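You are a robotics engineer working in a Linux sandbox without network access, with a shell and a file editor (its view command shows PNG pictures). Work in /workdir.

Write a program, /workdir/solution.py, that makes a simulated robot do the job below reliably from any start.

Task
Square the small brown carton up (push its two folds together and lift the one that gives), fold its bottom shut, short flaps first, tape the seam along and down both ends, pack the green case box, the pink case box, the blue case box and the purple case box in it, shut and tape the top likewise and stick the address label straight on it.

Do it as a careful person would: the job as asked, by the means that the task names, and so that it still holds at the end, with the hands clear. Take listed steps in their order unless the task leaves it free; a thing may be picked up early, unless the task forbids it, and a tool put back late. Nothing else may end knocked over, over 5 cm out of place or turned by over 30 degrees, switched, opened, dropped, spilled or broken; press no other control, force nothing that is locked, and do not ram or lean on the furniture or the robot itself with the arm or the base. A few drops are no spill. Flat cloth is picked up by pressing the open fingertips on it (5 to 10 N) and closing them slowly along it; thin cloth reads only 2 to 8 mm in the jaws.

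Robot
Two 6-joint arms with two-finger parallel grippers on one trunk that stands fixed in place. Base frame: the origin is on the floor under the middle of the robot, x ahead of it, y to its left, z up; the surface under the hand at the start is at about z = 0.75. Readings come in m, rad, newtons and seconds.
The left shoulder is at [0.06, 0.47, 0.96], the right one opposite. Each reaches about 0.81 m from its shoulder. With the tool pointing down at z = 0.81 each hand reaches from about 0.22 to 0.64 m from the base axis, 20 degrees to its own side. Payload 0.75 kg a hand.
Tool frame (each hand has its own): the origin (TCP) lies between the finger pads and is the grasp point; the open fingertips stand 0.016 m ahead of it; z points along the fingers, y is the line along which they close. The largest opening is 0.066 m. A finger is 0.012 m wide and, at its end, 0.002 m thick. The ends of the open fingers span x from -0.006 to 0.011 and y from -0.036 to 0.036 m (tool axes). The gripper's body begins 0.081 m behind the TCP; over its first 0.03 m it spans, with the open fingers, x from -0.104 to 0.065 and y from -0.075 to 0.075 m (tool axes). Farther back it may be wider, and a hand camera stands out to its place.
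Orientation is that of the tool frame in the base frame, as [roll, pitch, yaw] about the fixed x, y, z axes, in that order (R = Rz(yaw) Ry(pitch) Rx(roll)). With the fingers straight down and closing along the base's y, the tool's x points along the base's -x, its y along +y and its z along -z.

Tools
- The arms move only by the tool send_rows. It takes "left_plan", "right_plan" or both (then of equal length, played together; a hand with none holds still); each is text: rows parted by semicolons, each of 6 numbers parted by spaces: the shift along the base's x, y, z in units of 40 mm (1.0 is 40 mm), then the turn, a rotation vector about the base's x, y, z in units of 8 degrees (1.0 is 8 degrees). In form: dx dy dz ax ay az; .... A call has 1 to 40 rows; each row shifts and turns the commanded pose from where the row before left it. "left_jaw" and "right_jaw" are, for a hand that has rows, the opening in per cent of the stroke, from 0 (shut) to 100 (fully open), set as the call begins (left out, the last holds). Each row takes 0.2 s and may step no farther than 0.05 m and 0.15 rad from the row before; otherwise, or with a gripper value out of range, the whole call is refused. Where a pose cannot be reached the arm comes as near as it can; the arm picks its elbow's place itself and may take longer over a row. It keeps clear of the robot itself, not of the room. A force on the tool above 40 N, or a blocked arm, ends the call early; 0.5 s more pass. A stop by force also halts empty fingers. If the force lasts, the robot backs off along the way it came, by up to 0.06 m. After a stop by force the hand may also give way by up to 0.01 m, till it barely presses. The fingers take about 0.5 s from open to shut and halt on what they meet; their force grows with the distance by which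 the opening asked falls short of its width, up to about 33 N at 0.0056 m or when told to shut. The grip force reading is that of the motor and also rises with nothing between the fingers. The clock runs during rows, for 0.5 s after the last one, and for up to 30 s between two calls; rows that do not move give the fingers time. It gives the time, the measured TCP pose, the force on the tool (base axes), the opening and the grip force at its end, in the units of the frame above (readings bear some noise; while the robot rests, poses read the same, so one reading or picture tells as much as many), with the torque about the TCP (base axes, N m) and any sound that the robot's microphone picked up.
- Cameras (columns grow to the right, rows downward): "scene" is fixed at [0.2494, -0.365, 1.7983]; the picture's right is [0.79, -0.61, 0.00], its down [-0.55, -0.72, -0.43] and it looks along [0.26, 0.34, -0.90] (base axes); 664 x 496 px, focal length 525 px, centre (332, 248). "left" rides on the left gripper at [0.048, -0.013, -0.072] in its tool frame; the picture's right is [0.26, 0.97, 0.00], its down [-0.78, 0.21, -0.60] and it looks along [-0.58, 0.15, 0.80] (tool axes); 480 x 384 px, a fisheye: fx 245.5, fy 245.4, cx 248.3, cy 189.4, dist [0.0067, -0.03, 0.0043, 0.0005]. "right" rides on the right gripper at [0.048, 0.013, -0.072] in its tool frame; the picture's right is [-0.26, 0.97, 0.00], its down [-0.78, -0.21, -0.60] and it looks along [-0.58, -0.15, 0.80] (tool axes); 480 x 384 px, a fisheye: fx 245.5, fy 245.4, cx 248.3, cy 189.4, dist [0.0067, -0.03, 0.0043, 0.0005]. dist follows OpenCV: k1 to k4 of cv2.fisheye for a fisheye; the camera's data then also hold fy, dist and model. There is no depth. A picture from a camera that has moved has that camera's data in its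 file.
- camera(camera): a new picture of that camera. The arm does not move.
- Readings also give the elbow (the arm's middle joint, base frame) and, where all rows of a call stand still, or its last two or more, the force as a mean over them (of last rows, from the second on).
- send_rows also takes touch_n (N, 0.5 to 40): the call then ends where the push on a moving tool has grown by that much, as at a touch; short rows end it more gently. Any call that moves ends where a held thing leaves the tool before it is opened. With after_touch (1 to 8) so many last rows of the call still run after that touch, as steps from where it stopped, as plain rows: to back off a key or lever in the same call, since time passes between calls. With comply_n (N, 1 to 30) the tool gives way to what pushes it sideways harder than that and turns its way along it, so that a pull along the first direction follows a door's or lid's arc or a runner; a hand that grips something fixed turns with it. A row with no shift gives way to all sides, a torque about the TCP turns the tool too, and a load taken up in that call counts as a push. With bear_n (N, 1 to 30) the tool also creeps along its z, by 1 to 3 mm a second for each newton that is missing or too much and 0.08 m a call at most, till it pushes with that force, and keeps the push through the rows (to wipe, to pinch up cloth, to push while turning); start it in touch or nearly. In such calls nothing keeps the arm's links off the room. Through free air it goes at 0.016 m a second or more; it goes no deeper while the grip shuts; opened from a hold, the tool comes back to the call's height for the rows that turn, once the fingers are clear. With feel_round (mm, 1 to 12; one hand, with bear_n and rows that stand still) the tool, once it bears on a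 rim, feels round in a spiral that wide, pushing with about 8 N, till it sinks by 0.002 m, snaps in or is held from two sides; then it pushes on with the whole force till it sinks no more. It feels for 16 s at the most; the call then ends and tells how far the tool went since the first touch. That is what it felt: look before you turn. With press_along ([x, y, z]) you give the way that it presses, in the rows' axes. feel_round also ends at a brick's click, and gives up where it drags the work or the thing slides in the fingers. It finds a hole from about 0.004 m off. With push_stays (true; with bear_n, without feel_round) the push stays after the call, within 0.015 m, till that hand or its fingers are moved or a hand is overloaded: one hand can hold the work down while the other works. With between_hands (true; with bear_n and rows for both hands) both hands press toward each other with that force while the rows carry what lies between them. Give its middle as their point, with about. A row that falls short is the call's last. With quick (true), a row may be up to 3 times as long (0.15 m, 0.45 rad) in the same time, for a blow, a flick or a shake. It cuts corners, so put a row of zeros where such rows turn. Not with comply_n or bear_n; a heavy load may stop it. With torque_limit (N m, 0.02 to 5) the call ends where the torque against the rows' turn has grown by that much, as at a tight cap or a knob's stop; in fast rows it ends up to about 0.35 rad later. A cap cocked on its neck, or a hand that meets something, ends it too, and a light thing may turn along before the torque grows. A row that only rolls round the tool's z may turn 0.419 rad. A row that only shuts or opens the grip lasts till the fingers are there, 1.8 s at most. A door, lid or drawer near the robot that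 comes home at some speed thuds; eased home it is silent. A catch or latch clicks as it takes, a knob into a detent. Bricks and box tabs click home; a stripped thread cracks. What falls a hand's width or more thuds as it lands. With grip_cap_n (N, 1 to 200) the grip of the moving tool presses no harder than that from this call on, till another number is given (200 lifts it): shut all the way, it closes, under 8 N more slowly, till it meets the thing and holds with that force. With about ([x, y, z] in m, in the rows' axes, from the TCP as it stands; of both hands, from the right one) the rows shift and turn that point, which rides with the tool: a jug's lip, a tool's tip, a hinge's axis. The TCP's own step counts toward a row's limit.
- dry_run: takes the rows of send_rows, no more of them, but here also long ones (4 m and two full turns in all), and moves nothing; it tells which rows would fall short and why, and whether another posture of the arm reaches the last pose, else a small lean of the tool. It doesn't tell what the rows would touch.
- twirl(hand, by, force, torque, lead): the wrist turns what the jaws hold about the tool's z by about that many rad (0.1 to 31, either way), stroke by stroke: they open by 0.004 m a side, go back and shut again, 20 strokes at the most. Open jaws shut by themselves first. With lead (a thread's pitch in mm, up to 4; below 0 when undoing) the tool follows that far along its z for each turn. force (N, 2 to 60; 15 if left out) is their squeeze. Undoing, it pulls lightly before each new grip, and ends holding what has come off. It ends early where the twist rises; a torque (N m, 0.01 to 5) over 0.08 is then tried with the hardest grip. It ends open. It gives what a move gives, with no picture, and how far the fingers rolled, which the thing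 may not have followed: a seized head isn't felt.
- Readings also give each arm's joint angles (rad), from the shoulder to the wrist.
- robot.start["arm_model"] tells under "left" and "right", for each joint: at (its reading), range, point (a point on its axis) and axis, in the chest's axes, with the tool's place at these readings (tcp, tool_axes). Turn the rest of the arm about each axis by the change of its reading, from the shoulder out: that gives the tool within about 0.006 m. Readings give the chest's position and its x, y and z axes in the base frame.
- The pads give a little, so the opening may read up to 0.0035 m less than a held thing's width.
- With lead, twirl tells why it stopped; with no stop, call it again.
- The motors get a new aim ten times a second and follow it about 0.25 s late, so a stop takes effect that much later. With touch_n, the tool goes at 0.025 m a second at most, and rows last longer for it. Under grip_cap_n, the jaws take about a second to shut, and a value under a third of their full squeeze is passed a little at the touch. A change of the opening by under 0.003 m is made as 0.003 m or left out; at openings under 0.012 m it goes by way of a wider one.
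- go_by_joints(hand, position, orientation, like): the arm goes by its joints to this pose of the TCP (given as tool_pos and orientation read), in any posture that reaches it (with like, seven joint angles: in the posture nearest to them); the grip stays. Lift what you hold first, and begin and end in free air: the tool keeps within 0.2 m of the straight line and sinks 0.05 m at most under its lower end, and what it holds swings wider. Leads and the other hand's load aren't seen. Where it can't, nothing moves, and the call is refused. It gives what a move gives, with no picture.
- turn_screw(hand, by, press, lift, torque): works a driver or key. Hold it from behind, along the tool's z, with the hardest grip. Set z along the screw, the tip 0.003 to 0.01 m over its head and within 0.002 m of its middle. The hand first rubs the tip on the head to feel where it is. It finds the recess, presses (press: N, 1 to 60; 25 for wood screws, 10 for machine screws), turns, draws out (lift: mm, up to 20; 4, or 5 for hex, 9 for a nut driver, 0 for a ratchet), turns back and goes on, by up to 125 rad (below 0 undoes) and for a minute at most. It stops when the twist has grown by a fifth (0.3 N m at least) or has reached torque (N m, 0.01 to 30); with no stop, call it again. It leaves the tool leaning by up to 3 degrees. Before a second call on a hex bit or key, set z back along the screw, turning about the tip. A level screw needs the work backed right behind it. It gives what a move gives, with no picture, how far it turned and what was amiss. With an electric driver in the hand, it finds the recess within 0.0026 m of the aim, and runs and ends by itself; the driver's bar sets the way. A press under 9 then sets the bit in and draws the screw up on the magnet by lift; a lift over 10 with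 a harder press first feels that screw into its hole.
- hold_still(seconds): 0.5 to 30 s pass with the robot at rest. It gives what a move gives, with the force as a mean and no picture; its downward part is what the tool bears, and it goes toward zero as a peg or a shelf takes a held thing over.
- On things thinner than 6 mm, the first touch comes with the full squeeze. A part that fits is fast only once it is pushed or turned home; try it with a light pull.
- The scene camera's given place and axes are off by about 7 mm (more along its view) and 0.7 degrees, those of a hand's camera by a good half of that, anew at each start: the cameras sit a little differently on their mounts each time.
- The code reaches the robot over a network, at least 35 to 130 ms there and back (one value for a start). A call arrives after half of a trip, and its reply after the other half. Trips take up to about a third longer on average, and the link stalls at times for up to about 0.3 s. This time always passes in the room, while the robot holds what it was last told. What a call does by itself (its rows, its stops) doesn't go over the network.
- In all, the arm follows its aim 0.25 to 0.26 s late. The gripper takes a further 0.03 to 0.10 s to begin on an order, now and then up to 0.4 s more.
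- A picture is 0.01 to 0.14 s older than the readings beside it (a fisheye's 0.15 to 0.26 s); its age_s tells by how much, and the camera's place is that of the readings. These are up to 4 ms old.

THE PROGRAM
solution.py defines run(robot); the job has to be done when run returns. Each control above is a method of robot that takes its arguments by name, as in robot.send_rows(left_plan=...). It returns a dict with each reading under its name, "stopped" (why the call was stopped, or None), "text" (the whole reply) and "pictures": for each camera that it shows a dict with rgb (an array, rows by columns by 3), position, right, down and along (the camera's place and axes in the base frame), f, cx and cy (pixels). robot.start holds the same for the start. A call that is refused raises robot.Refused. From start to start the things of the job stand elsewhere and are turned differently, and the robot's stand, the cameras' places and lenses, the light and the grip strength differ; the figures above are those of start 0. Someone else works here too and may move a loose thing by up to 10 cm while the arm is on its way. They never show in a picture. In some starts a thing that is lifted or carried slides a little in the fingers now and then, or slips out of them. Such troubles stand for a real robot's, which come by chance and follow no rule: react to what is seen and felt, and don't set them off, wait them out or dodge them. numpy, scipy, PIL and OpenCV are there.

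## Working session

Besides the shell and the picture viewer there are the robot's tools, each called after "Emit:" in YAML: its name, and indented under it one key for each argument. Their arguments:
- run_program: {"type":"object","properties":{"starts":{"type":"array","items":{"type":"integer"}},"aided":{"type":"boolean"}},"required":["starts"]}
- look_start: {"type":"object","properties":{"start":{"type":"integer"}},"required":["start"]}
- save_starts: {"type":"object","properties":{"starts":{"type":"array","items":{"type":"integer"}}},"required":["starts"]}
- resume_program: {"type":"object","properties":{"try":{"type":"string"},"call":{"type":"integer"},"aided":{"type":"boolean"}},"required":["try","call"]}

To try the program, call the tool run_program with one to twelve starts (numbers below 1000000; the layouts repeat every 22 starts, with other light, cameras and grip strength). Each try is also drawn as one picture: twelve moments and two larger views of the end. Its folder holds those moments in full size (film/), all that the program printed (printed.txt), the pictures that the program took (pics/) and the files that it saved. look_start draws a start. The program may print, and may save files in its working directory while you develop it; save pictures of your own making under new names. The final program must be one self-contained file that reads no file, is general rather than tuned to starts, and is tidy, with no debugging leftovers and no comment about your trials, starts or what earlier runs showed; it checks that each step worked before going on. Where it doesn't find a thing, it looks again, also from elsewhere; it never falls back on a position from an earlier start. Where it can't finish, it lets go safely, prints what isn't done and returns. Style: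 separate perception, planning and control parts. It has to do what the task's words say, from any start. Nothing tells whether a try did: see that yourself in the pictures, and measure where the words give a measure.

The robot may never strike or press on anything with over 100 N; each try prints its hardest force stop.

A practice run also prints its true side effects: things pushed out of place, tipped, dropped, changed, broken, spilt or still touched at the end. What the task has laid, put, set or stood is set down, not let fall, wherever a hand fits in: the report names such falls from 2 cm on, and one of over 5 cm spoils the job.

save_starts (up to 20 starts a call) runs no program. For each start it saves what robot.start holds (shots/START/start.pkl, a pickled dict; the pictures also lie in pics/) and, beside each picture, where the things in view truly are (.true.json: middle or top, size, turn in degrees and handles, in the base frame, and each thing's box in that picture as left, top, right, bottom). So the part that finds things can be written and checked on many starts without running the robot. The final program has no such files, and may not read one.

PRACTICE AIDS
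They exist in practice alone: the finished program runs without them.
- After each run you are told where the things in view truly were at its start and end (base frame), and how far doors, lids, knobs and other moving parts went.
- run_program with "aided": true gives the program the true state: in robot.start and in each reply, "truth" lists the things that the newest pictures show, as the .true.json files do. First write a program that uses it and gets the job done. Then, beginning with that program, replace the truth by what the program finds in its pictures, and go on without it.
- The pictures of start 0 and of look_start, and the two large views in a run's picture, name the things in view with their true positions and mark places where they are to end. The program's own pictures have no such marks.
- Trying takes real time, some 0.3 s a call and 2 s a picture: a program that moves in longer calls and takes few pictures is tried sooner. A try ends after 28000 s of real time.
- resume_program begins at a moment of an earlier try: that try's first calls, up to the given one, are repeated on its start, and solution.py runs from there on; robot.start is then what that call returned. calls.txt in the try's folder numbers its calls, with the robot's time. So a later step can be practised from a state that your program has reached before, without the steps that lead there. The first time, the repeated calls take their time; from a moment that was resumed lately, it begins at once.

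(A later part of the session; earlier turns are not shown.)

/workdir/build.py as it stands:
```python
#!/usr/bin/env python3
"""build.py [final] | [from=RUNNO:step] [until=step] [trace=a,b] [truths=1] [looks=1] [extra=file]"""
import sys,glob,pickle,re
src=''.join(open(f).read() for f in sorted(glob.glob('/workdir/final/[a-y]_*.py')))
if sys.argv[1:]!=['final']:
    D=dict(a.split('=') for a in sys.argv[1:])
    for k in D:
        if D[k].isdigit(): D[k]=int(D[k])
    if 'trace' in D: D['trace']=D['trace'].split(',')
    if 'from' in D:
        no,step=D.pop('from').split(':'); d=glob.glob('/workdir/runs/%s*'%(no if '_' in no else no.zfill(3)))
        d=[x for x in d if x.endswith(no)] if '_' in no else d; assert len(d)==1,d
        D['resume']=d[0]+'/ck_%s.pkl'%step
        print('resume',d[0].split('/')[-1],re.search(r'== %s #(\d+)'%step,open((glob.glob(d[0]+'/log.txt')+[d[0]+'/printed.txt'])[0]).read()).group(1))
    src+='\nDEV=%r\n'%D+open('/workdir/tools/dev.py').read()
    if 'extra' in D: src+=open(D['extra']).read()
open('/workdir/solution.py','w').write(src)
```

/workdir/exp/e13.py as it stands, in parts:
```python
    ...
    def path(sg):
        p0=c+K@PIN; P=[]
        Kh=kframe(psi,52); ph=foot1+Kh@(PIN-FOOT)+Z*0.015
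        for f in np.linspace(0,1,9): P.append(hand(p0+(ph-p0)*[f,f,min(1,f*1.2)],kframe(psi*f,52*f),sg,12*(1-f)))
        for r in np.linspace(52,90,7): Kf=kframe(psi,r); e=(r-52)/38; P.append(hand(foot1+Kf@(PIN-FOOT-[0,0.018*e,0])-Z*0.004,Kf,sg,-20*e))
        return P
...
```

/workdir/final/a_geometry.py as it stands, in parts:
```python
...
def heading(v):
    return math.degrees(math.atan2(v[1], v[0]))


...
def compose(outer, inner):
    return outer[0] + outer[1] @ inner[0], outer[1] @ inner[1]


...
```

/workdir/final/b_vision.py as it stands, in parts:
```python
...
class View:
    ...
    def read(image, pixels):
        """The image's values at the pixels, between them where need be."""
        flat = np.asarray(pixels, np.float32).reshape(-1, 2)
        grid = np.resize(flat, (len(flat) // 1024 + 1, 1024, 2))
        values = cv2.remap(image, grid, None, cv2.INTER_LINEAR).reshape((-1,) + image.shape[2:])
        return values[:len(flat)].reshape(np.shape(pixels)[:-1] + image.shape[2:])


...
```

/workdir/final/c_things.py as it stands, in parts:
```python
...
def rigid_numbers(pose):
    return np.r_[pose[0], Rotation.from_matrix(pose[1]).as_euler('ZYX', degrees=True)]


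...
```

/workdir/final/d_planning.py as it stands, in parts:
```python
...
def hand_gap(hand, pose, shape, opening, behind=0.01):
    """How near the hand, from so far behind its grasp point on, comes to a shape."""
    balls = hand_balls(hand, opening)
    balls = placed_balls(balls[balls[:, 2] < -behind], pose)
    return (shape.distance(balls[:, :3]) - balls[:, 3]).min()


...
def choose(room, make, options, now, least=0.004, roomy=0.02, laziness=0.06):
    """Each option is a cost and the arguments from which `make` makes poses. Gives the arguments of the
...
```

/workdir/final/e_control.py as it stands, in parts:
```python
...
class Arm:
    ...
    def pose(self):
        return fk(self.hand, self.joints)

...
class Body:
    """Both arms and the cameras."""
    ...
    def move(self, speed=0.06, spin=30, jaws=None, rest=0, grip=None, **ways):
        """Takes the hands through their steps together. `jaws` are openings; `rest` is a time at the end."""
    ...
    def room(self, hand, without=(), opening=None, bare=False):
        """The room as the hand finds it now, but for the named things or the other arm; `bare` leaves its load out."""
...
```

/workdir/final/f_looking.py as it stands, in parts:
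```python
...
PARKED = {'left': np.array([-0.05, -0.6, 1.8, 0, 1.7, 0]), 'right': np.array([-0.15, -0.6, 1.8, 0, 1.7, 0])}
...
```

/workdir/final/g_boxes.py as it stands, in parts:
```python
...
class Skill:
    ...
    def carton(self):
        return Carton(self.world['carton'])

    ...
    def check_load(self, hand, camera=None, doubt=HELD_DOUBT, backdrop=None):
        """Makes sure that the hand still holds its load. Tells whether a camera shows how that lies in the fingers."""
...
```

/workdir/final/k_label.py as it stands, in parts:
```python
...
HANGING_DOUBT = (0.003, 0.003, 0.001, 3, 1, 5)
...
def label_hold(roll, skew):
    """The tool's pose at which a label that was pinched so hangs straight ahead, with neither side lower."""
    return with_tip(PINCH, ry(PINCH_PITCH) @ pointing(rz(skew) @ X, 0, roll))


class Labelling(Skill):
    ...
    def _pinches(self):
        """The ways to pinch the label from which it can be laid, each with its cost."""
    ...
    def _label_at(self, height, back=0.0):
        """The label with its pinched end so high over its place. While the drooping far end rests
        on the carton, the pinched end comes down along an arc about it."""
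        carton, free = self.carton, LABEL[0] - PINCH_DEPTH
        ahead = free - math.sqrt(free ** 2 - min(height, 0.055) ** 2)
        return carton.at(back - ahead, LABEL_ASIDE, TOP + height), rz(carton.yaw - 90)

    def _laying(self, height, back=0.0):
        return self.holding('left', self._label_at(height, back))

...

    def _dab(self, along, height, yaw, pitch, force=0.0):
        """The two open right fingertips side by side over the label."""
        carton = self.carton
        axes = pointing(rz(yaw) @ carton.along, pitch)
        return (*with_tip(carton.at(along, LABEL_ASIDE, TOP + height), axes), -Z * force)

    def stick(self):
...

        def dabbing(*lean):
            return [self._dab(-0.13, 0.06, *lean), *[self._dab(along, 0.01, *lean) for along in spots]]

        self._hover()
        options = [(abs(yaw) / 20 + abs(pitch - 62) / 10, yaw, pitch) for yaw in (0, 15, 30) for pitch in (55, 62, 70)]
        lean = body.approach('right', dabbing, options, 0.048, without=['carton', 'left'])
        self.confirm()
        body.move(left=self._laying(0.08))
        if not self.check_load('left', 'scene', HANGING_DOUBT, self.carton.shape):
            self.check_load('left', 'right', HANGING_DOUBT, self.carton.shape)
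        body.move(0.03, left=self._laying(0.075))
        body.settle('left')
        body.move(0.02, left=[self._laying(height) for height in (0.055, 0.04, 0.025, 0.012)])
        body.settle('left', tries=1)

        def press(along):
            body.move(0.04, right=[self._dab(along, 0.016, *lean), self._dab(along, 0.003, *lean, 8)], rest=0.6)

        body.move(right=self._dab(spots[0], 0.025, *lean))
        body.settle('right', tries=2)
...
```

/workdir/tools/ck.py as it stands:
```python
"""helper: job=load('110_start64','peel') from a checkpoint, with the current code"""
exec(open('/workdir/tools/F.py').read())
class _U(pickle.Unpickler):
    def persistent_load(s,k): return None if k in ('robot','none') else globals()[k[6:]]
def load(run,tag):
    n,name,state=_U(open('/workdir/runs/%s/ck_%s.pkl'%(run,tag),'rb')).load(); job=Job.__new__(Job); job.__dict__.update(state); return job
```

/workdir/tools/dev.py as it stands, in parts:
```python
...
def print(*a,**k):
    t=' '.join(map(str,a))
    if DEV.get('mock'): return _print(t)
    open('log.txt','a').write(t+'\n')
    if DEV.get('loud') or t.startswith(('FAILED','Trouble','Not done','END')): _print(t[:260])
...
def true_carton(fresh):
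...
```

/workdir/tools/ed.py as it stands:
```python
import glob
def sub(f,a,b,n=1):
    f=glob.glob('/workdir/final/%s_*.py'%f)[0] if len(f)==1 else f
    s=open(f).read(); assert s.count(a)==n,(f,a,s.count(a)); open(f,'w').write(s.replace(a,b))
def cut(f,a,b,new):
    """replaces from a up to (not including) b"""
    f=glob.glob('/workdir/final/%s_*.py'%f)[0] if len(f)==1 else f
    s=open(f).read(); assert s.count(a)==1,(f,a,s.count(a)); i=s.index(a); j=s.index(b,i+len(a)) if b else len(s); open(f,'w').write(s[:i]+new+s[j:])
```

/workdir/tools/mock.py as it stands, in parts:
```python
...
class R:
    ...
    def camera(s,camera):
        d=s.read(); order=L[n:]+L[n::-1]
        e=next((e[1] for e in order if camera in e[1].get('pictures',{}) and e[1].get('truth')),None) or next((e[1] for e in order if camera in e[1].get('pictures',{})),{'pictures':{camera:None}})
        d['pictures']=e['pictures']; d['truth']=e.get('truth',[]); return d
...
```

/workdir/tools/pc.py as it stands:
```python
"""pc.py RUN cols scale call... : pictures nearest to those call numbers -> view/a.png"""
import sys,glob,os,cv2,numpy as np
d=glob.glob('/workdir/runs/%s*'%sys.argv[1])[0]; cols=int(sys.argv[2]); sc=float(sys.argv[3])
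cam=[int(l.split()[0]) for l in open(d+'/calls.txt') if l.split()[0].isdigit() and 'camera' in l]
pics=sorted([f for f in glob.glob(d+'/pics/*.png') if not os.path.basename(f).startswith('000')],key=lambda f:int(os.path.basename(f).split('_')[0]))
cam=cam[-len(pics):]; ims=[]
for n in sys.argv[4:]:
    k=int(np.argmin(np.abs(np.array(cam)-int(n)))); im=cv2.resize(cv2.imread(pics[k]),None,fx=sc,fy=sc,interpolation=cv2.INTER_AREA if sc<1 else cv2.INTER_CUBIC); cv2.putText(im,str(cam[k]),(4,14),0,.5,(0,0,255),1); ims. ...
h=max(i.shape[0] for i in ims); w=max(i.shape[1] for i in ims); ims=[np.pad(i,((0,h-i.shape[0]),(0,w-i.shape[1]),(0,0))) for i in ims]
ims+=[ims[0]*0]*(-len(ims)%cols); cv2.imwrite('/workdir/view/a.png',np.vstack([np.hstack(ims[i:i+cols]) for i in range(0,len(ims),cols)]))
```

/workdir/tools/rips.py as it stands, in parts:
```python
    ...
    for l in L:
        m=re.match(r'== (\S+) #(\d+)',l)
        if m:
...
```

View /workdir/view/a.png

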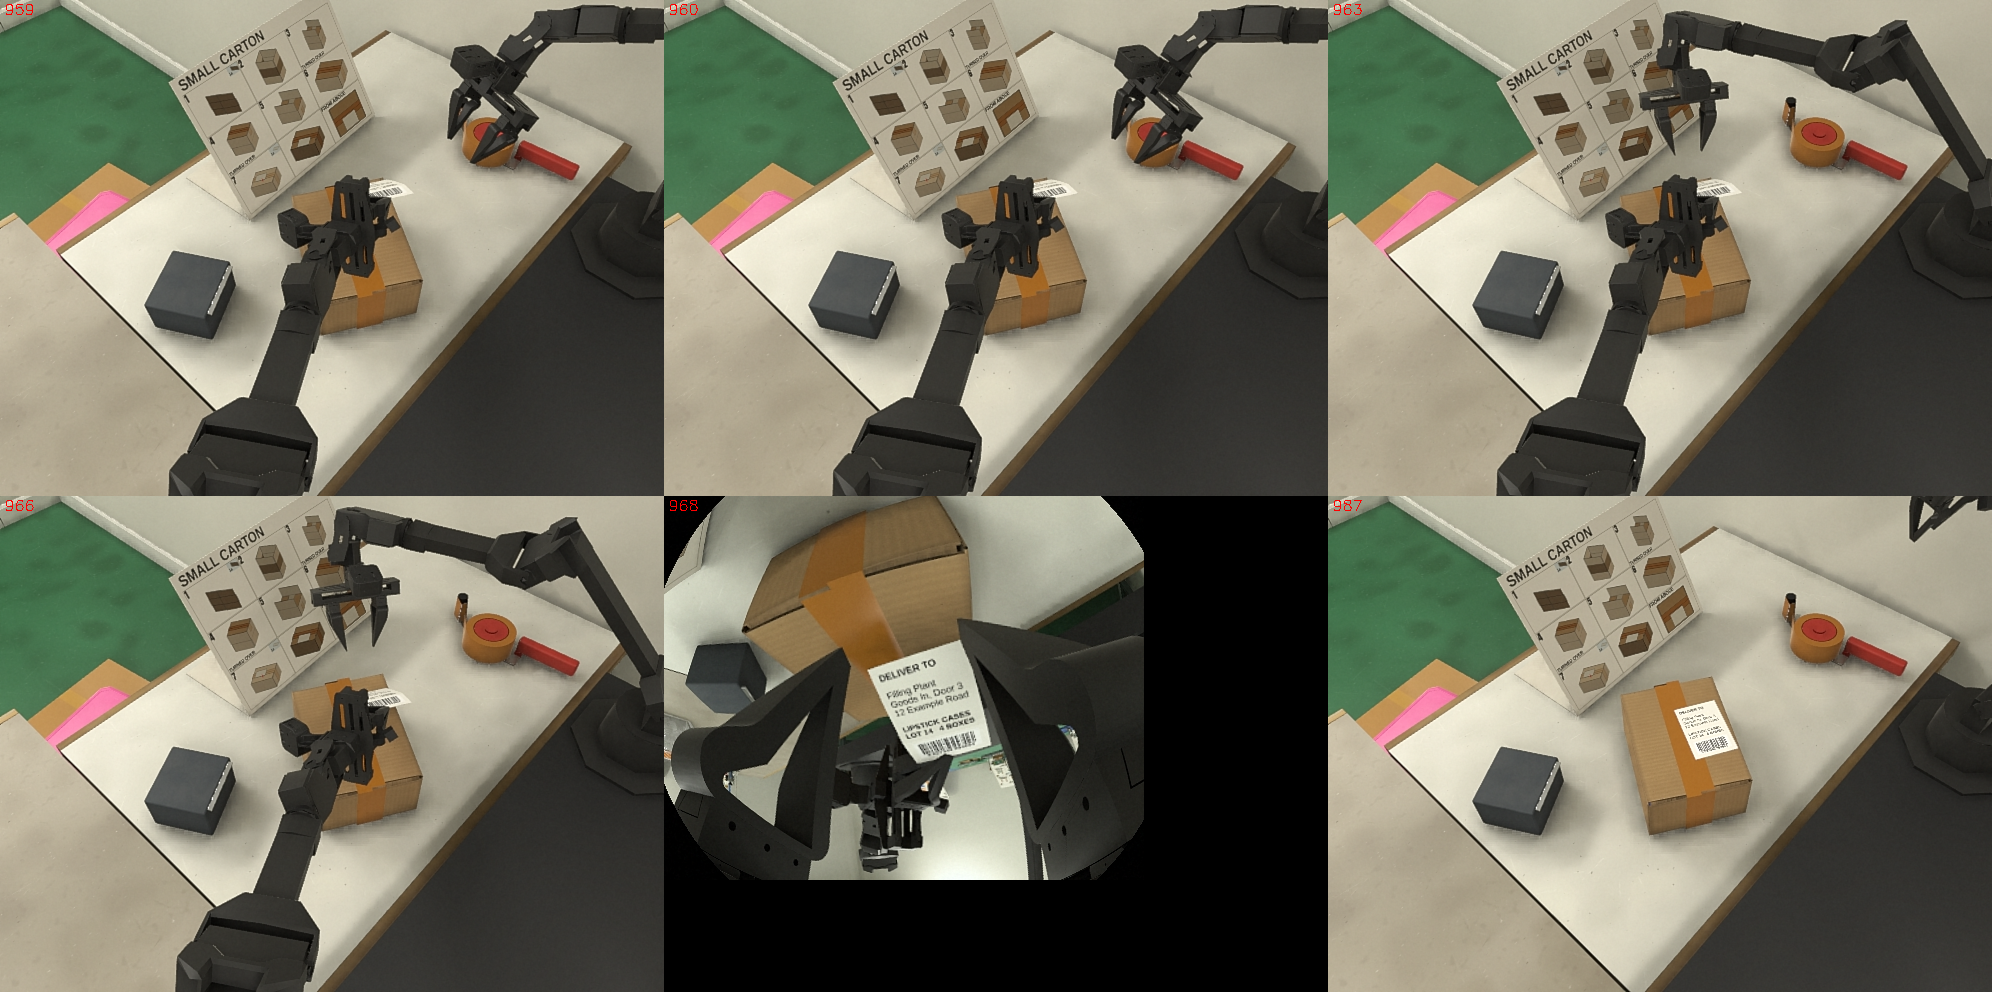

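```bash
cd /workdir && cat > /tmp/l86.py <<'E'
import sys; sys.path.insert(0,'/workdir/tools')
from ck import *
for r in ('112_start86','112_start66','112_start68','112_start70','112_start71','112_start74','112_start76'):
    tags=re.findall(r'== (\S+) #',open('/workdir/runs/%s/log.txt'%r).read())
    j=load(r,tags[tags.index('peel')-1]); L=j.labelling
    P=L._pinches(); room=j.body.room('left',['feeder'],0.03); out=[]
    for o in P:
        try: out.append((round(choose(room,L._to_label,[o],PARKED['left'])[2],1),round(o[0]-abs(o[2])/10,1),*o[1:]))
        except NoRoom: pass
    print(r,np.round(j.world['feeder'][[0,1,3]],2),sorted(out)[:9])
E
python3 /tmp/l86.py
```

```text
112_start86 [ 0.59  0.08 27.81] [(np.float64(6.1), np.float64(1.6), -90, -40), (np.float64(6.5), np.float64(2.5), -90, -35), (np.float64(6.6), np.float64(1.7), -90, -45), (np.float64(9.9), np.float64(6.4), -90, -30), (np.float64(10.1), np.float64(5.8), -90, -20), (np.float64(10.5), np.float64(7.1), -90, -25)]
112_start66 [ 0.68  0.1  13.1 ] [(np.float64(2.3), np.float64(1.0), -90, -5), (np.float64(2.4), np.float64(1.0), 90, -5), (np.float64(2.5), np.float64(1.0), -90, -10), (np.float64(2.5), np.float64(1.0), 90, -10), (np.float64(3.2), np.float64(1.5), 90, 0), (np.float64(3.8), np.float64(1.9), 90, -15), (np.float64(3.9), np.float64(1.9), -90, -15), (np.float64(5.8), np.float64(4.3), -90, 0), (np.float64(6.1), np.float64(2.4), 90, 5)]
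112_start68 [ 0.67  0.16 29.6 ] [(np.float64(2.5), np.float64(0.9), 90, -10), (np.float64(2.9), np.float64(1.1), 90, -5), (np.float64(3.6), np.float64(1.7), 90, -15), (np.float64(4.4), np.float64(1.7), 90, 0), (np.float64(5.3), np.float64(3.6), -90, -10), (np.float64(5.8), np.float64(3.5), 90, -20), (np.float64(5.9), np.float64(3.9), -90, -5), (np.float64(6.2), np.float64(1.8), -90, -40), (np.float64(6.2), np.float64(1.8), 90, -40)]
112_start70 [ 0.63  0.04 10.9 ] [(np.float64(3.6), np.float64(0.9), -90, -10), (np.float64(3.9), np.float64(1.7), -90, -15), (np.float64(5.9), np.float64(3.5), -90, -20), (np.float64(6.4), np.float64(2.0), -90, -40), (np.float64(6.7), np.float64(2.8), -90, -35), (np.float64(6.9), np.float64(2.4), 90, -40), (np.float64(7.0), np.float64(2.1), -90, -45), (np.float64(7.0), np.float64(2.1), 90, -45), (np.float64(7.6), np.float64(2.8), 90, -35)]
112_start71 [0.64 0.23 6.13] [(np.float64(2.6), np.float64(2.3), 90, 0), (np.float64(2.7), np.float64(2.3), -90, 0), (np.float64(2.8), np.float64(1.9), 90, -5), (np.float64(2.9), np.float64(1.9), -90, -5), (np.float64(3.4), np.float64(2.1), 90, -10), (np.float64(3.5), np.float64(2.1), -90, -10), (np.float64(4.0), np.float64(3.2), 90, 5), (np.float64(5.1), np.float64(3.2), -90, -15), (np.float64(5.1), np.float64(3.2), 90, -15)]
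112_start74 [ 0.63  0.21 20.48] [(np.float64(2.2), np.float64(1.4), 90, -5), (np.float64(2.2), np.float64(1.9), 90, 0), (np.float64(2.7), np.float64(1.4), 90, -10), (np.float64(3.7), np.float64(2.9), 90, 5), (np.float64(4.1), np.float64(2.3), 90, -15), (np.float64(4.8), np.float64(3.9), -90, -5), (np.float64(4.9), np.float64(4.5), -90, 0), (np.float64(5.2), np.float64(3.7), -90, -10), (np.float64(6.1), np.float64(4.8), 90, 10)]
112_start76 [ 0.63  0.2  19.99] [(np.float64(2.2), np.float64(1.4), 90, -5), (np.float64(2.2), np.float64(1.9), 90, 0), (np.float64(2.7), np.float64(1.4), 90, -10), (np.float64(3.7), np.float64(2.9), 90, 5), (np.float64(4.1), np.float64(2.3), 90, -15), (np.float64(4.8), np.float64(3.9), -90, -5), (np.float64(4.9), np.float64(4.5), -90, 0), (np.float64(5.2), np.float64(3.7), -90, -10), (np.float64(6.0), np.float64(4.7), 90, 10)]
```

```bash
cd /workdir && cat > exp/lt.py <<'E'
exec(open('/workdir/exp/gt.py').read().split('def gun_true')[0]) if 0 else None
def dev_setup(job):
    f=Body.move
    def g(self,*a,**k):
        import sys; fr=sys._getframe(1); r=f(self,*a,**k)
        if fr.f_code.co_name in ('stick','press','check_load'):
            p=self.robot; p.camera(camera='right' if job.body.arms['left'].load else 'scene'); c=job.labelling.carton; arm=self.arms['left']
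            t=[t for t in p.fresh if 'label' in t['name'] and 'feeder' not in t['name']]
            e=compose(arm.pose,arm.load.pose) if arm.load else None
            print('#%d'%p.n,fr.f_code.co_name,fr.f_lineno,[{k:v for k,v in x.items() if k in ('centre','yaw','tilt')} for x in t],'est',e and (np.round(e[0],3),np.round(rigid_numbers(e)[3:],1)),true_carton(p.fresh)[:28])
        return r
    Body.move=g
E
./build.py from=112_start86:peel extra=exp/lt.py loud=1
```

```text
resume 112_start86 960
```

Emit:
resume_program:
  try: "112_start86"
  call: 960
  aided: true

```text
start 86: the program ran to its end; ended at 1795 s after 46 calls; force stops 0; side effects: none; picture: runs/117_start86/film.png
truly, at the start (base frame, m): small brown carton middle [0.427, -0.187, 0.752], turned -83.0 degrees; green case box middle [0.603, -0.073, 0.769], turned -84.0 degrees; small brown carton inside top [0.382, -0.193, 0.838], turned -83.0 degrees; pink case box middle [0.295, 0.065, 0.769], turned 91.0 degrees; blue case box middle [0.377, 0.007, 0.769], turned 85.0 degrees; purple case box middle [0.615, -0.221, 0.769], turned -99.0 degrees; address label middle [0.566, 0.077, 0.825], turned -62.0 degrees; small brown carton left bottom flap middle [0.333, -0.163, 0.759], turned to 0.0 degrees (shut 90.0, open 0.0); small brown carton front bottom flap middle [0.333, -0.198, 0.752], turned to 0.0 degrees (shut 90.0, open 0.0); small brown carton left wall middle [0.423, -0.152, 0.759], turned to 2.0 degrees (shut 90.0, open 0.0); small brown carton back bottom flap middle [0.353, -0.367, 0.762], turned to 0.0 degrees (shut 90.0, open 0.0); small brown carton back wall middle [0.446, -0.356, 0.762], turned to 178.0 degrees (shut 90.0, open 0.0); small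 brown carton left top flap middle [0.512, -0.142, 0.759], turned to 0.0 degrees (shut 90.0, open 0.0); small brown carton front top flap middle [0.52, -0.176, 0.752], turned to 0.0 degrees (shut 90.0, open 0.0); small brown carton back top flap middle [0.54, -0.345, 0.762], turned to 0.0 degrees (shut 90.0, open 0.0); label feeder middle [0.589, 0.09, 0.787], turned -62.0 degrees
truly, at the end (base frame, m): small brown carton middle [0.478, -0.08, 0.802], turned -35.0 degrees; green case box middle [0.499, -0.158, 0.776], turned 145.0 degrees; small brown carton inside top [0.429, -0.151, 0.758], turned -35.0 degrees; pink case box middle [0.456, -0.218, 0.776], turned 144.0 degrees; blue case box middle [0.409, -0.077, 0.776], turned 155.0 degrees; purple case box middle [0.36, -0.153, 0.776], turned -36.0 degrees; address label middle [0.407, -0.187, 0.855], turned -121.0 degrees; red tape gun middle [0.387, -0.607, 0.779], turned 4.0 degrees
truly, parts that move: small brown carton left bottom flap turns from 90 (shut) to 0 (open) degrees: 0 at the start, 0 to 135.4 on the way, 89.7 at the end; small brown carton front bottom flap turns from 90 (shut) to 0 (open) degrees: 0 at the start, 0 to 90.3 on the way, 90 at the end; small brown carton left wall turns from 90 (shut) to 0 (open) degrees: 2 at the start, 2 to 135 on the way, 87.8 at the end; small brown carton back bottom flap turns from 90 (shut) to 0 (open) degrees: 0 at the start, -6.5 to 90.3 on the way, 90 at the end; small brown carton back wall turns from 90 (shut) to 0 (open) degrees: 178 at the start, 45 to 178 on the way, 92.2 at the end; small brown carton left top flap turns from 90 (shut) to 0 (open) degrees: 0 at the start, 0 to 127.9 on the way, 90 at the end; small brown carton front top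 flap turns from 90 (shut) to 0 (open) degrees: 0 at the start, -0.7 to 90.3 on the way, 90.2 at the end; small brown carton back top flap turns from 90 (shut) to 0 (open) degrees: 0 at the start, -3.3 to 90.3 on the way, 90.3 at the end
'tilt': 37}] est (array([ 0.422, -0.203,  0.942]), array([-35.6,  -0.1,  -0.2])) [ 434 -156  802] yaw 55.1 t 
   held label ('scene',) False [0. 0. 0.] [0. 0. 0.]
#970 check_load 1658 [{'centre': [0.421, -0.199, 0.909], 'yaw': -119.0, 'tilt': 37}] est (array([ 0.422, -0.203,  0.939]), array([-35.6,   0. ,  -0.1])) [ 434 -156  802] yaw 55.1 t 
   held label ('right',) True [-1.  4.  0.] [ 2.9 -0.1  2.5]
#973 stick 2716 [{'centre': [0.419, -0.199, 0.907], 'yaw': -122.0, 'tilt': 37}] est (array([ 0.422, -0.203,  0.938]), array([-35.4,  -0.2,  -0.1])) [ 434 -156  802] yaw 55.1 t 
#977 stick 2718 [{'centre': [0.418, -0.193, 0.885], 'yaw': -121.0, 'tilt': 34}] est (array([ 0.419, -0.197,  0.914]), array([-35.1,  -3. ,  -2.2])) [ 434 -156  802] yaw 55.1 t 
#980 stick 2724 [{'centre': [0.417, -0.194, 0.886], 'yaw': -121.0, 'tilt': 27}] est (array([ 0.415, -0.196,  0.911]), array([-35.2,  -2.2,  -0.4])) [ 432 -155  807] yaw 55.1 t 
#983 press 2722 [{'centre': [0.415, -0.192, 0.882], 'yaw': -121.0, 'tilt': 45}] est (array([ 0.415, -0.196,  0.911]), array([-35.2,  -2.3,  -0.3])) [ 431 -153  802] yaw 54.9 t 
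#985 stick 2729 [{'centre': [0.415, -0.192, 0.879], 'yaw': -121.0, 'tilt': 31}] est None [ 431 -153  802] yaw 55.0 t 
#987 stick 2730 [{'centre': [0.407, -0.187, 0.855], 'yaw': -121.0, 'tilt': 0}] est None [ 430 -153  802] yaw 55.0 t 
#990 stick 2733 [{'centre': [0.407, -0.187, 0.855], 'yaw': -121.0, 'tilt': 0}] est None [ 431 -153  802] yaw 55.0 t 
#992 press 2722 [{'centre': [0.407, -0.187, 0.855], 'yaw': -121.0, 'tilt': 0}] est None [ 431 -153  802] yaw 55.0 t 
#994 stick 2733 [{'centre': [0.407, -0.187, 0.855], 'yaw': -121.0, 'tilt': 0}] est None [ 431 -153  802] yaw 55.0 t 
#996 press 2722 [{'centre': [0.407, -0.187, 0.855], 'yaw': -121.0, 'tilt': 0}] est None [ 431 -153  802] yaw 55.0 t 
#998 stick 2733 [{'centre': [0.407, -0.187, 0.855], 'yaw': -121.0, 'tilt': 0}] est None [ 430 -153  802] yaw 55.0 t 
#1000 press 2722 [{'centre': [0.407, -0.187, 0.855], 'yaw': -121.0, 'tilt': 0}] est None [ 431 -153  802] yaw 55.0 t 
#1002 stick 2735 [{'centre': [0.407, -0.187, 0.855], 'yaw': -121.0, 'tilt': 0}] est None [ 431 -153  802] yaw 55.0 t 
    est [ 434 -159  804] yaw 54.5 roll 0 sh 2.2 up [90 88 90 88]
    tru front [0.478, -0.08, 0.802] yaw 55.0 tilt 90 
== label #1004 t1794
    est [ 430 -156  804] yaw 54.5 roll 0 sh 2.1 up [90 88 90 88]
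    tru front [0.478, -0.08, 0.802] yaw 55.0 tilt 90 
== label_inspect #1006 t1794
The job is done.
END #1006 t1794 skew 3.1
```

```bash
cd /workdir && python3 - <<'E'
import sys; sys.path.insert(0,'tools')
from ed import *
sub('k',"""        body.move(left=self._laying(0.08))
        if not self.check_load('left', 'scene', HANGING_DOUBT, self.carton.shape):
            self.check_load('left', 'right', HANGING_DOUBT, self.carton.shape)
        body.move(0.03, left=self._laying(0.075))
""","""        self._line_up()
        body.move(0.03, left=self._laying(0.075))
""")
sub('k','''    def _dab(self''','''    def _line_up(self):
        """Takes up how the label hangs in the fingers, until a further look changes little."""
        load = self.arms['left'].load
        for _ in range(4):
            before = load.pose[1]
            self.body.move(left=self._laying(0.08))
            any(self.check_load('left', camera, HANGING_DOUBT, self.carton.shape) for camera in ('scene', 'right'))
            if abs(heading(before.T @ load.pose[1][:, 0])) < 1:
                return

    def _dab(self''')
E
sed -i "s/('stick','press','check_load')/('stick','check_load')/" exp/lt.py; ./build.py from=112_start86:peel extra=exp/lt.py
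```

```text
resume 112_start86 960
```

Emit:
resume_program:
  try: "112_start86"
  call: 960
  aided: true

```text
start 86: the program ran to its end; ended at 1808 s after 60 calls; force stops 0; side effects: none; picture: runs/118_start86/film.png
truly, at the start (base frame, m): small brown carton middle [0.427, -0.187, 0.752], turned -83.0 degrees; green case box middle [0.603, -0.073, 0.769], turned -84.0 degrees; small brown carton inside top [0.382, -0.193, 0.838], turned -83.0 degrees; pink case box middle [0.295, 0.065, 0.769], turned 91.0 degrees; blue case box middle [0.377, 0.007, 0.769], turned 85.0 degrees; purple case box middle [0.615, -0.221, 0.769], turned -99.0 degrees; address label middle [0.566, 0.077, 0.825], turned -62.0 degrees; small brown carton left bottom flap middle [0.333, -0.163, 0.759], turned to 0.0 degrees (shut 90.0, open 0.0); small brown carton front bottom flap middle [0.333, -0.198, 0.752], turned to 0.0 degrees (shut 90.0, open 0.0); small brown carton left wall middle [0.423, -0.152, 0.759], turned to 2.0 degrees (shut 90.0, open 0.0); small brown carton back bottom flap middle [0.353, -0.367, 0.762], turned to 0.0 degrees (shut 90.0, open 0.0); small brown carton back wall middle [0.446, -0.356, 0.762], turned to 178.0 degrees (shut 90.0, open 0.0); small brown carton left top flap middle [0.512, -0.142, 0.759], turned to 0.0 degrees (shut 90.0, open 0.0); small brown carton front top flap middle [0.52, -0.176, 0.752], turned to 0.0 degrees (shut 90.0, open 0.0); small brown carton back top flap middle [0.54, -0.345, 0.762], turned to 0.0 degrees (shut 90.0, open 0.0); label feeder middle [0.589, 0.09, 0.787], turned -62.0 degrees
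truly, at the end (base frame, m): small brown carton middle [0.478, -0.08, 0.802], turned -35.0 degrees; address label middle [0.387, -0.178, 0.855], turned -125.0 degrees; red tape gun middle [0.387, -0.607, 0.779], turned 4.0 degrees
truly, parts that move: small brown carton left bottom flap turns from 90 (shut) to 0 (open) degrees: 0 at the start, 0 to 0 on the way, 0 at the end; small brown carton front bottom flap turns from 90 (shut) to 0 (open) degrees: 0 at the start, 0 to 0 on the way, 0 at the end; small brown carton left wall turns from 90 (shut) to 0 (open) degrees: 2 at the start, 2 to 87.8 on the way, 87.8 at the end; small brown carton back bottom flap turns from 90 (shut) to 0 (open) degrees: 0 at the start, 0 to 90 on the way, 90 at the end; small brown carton back wall turns from 90 (shut) to 0 (open) degrees: 178 at the start, 92.2 to 178 on the way, 92.2 at the end; small brown carton left top flap turns from 90 (shut) to 0 (open) degrees: 0 at the start, 0 to 90 on the way, 90 at the end; small brown carton front top flap turns from 90 (shut) to 0 (open) degrees: 0 at the start, 0 to 90.3 on the way, 90.2 at the end; small brown carton back top flap turns from 90 (shut) to 0 (open) degrees: 0 at the start, 0 to 90.3 on the way, 90.3 at the end
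END #1020 t1808 skew -0.3
```

```bash
cd /workdir && cut -c1-190 runs/118_start86/log.txt | head -40
```

```text
#966 check_load 1658 [{'centre': [0.421, -0.199, 0.91], 'yaw': -119.0, 'tilt': 37}] est (array([ 0.422, -0.203,  0.942]), array([-35.5,  -0.1,  -0.2])) [ 435 -156  802] yaw 55.1 t 
   held label ('scene',) False [0. 0. 0.] [0. 0. 0.]
#969 check_load 1658 [{'centre': [0.421, -0.199, 0.91], 'yaw': -119.0, 'tilt': 37}] est (array([ 0.421, -0.203,  0.94 ]), array([-35.6,   0. ,  -0.2])) [ 435 -156  802] yaw 55.1 t 
   held label ('right',) True [-1.  3.  0.] [3.2 0.1 1.6]
#973 check_load 1658 [{'centre': [0.419, -0.199, 0.911], 'yaw': -121.0, 'tilt': 36}] est (array([ 0.423, -0.203,  0.942]), array([-35.7,  -0.2,  -0.3])) [ 435 -156  802] yaw 55.1 t 
   held label ('scene',) False [0. 0. 0.] [0. 0. 0.]
#976 check_load 1658 [{'centre': [0.419, -0.199, 0.911], 'yaw': -121.0, 'tilt': 37}] est (array([ 0.422, -0.203,  0.94 ]), array([-35.8,  -0.1,  -0.4])) [ 435 -156  802] yaw 55.1 t 
   held label ('right',) True [-1.  4.  0.] [ 0.6 -0.2  2. ]
#980 check_load 1658 [{'centre': [0.418, -0.196, 0.909], 'yaw': -123.0, 'tilt': 37}] est (array([ 0.421, -0.203,  0.939]), array([-35.7,  -0.1,   0.1])) [ 435 -156  802] yaw 55.1 t 
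   held label ('scene',) True [ 0. -1.  0.] [-0.2  0.2  1.6]
#984 check_load 1658 [{'centre': [0.418, -0.197, 0.911], 'yaw': -125.0, 'tilt': 36}] est (array([ 0.422, -0.203,  0.941]), array([-35.7,  -0.2,   0. ])) [ 435 -156  802] yaw 55.1 t 
   held label ('scene',) True [-1. -1. -0.] [0.  0.2 1.4]
#987 stick 2724 [{'centre': [0.415, -0.199, 0.906], 'yaw': -126.0, 'tilt': 37}] est (array([ 0.421, -0.204,  0.936]), array([-35.8,  -0.2,  -0.1])) [ 435 -156  802] yaw 55.1 t 
#990 stick 2726 [{'centre': [0.414, -0.193, 0.886], 'yaw': -126.0, 'tilt': 34}] est (array([ 0.42 , -0.196,  0.916]), array([-34.9,  -2.8,  -2.4])) [ 435 -156  802] yaw 55.1 t 
#993 stick 2732 [{'centre': [0.413, -0.194, 0.887], 'yaw': -126.0, 'tilt': 28}] est (array([ 0.416, -0.196,  0.912]), array([-35.2,  -2.1,  -0.4])) [ 432 -155  807] yaw 55.1 t 
#998 stick 2737 [{'centre': [0.41, -0.192, 0.881], 'yaw': -126.0, 'tilt': 27}] est None [ 431 -153  802] yaw 55.0 t 
#1000 stick 2738 [{'centre': [0.387, -0.178, 0.855], 'yaw': -125.0, 'tilt': 0}] est None [ 431 -153  802] yaw 55.0 t 
#1003 stick 2741 [{'centre': [0.387, -0.178, 0.855], 'yaw': -125.0, 'tilt': 0}] est None [ 431 -153  802] yaw 55.0 t 
#1006 stick 2741 [{'centre': [0.387, -0.178, 0.855], 'yaw': -125.0, 'tilt': 0}] est None [ 431 -153  802] yaw 55.0 t 
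#1009 stick 2741 [{'centre': [0.387, -0.178, 0.855], 'yaw': -125.0, 'tilt': 0}] est None [ 431 -153  802] yaw 55.0 t 
#1012 stick 2743 [{'centre': [0.387, -0.178, 0.855], 'yaw': -125.0, 'tilt': 0}] est None [ 431 -153  802] yaw 55.0 t 
    est [ 434 -159  804] yaw 54.5 roll 0 sh 2.2 up [90 88 90 88]
    tru front [0.478, -0.08, 0.802] yaw 55.0 tilt 90 
== label #1014 t1800
    est [ 430 -157  804] yaw 54.4 roll 0 sh 2.2 up [90 88 90 88]
    tru [ 431 -153  802] yaw 55.0 t [0. 0. 1.] th [87.8] bot ? ? ? ? top 90 90 90 90
== label_inspect #1019 t1805
The job is done.
END #1020 t1808 skew -0.3
```

```bash
cd /workdir && cat > /tmp/l86b.py <<'E'
import sys; sys.path.insert(0,'/workdir/tools')
from ck import *
j=load('112_start86','peel'); L=j.labelling
for back in (0,0.02,0.04):
  for roll in (90,-90):
    print(back,roll,' '.join('%d:%.0f'%(s,1e3*min(hand_gap('left',compose(L._label_at(h,back),label_hold(roll,s)),L.carton.shape,0,0.04) for h in (0.055,0.025,0.012))) for s in range(-45,31,5)))
E
python3 /tmp/l86b.py; python3 tools/pc.py 118_start86 3 1 984 987 990 993 998 1000
```

```text
0 90 -45:-17 -40:-14 -35:-8 -30:-2 -25:2 -20:5 -15:6 -10:7 -5:8 0:9 5:9 10:9 15:8 20:7 25:6 30:5
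0 -90 -45:-17 -40:-14 -35:-8 -30:-2 -25:2 -20:5 -15:6 -10:7 -5:8 0:9 5:9 10:9 15:8 20:7 25:6 30:5
0.02 90 -45:-6 -40:-3 -35:0 -30:2 -25:4 -20:7 -15:10 -10:12 -5:13 0:14 5:14 10:13 15:11 20:10 25:8 30:6
0.02 -90 -45:-2 -40:-0 -35:1 -30:2 -25:4 -20:7 -15:10 -10:12 -5:13 0:14 5:14 10:13 15:11 20:10 25:8 30:6
0.04 90 -45:-6 -40:-0 -35:6 -30:10 -25:13 -20:17 -15:21 -10:25 -5:27 0:29 5:28 10:27 15:25 20:22 25:19 30:15
0.04 -90 -45:-1 -40:3 -35:6 -30:10 -25:13 -20:17 -15:21 -10:25 -5:27 0:29 5:28 10:27 15:25 20:22 25:19 30:15
```

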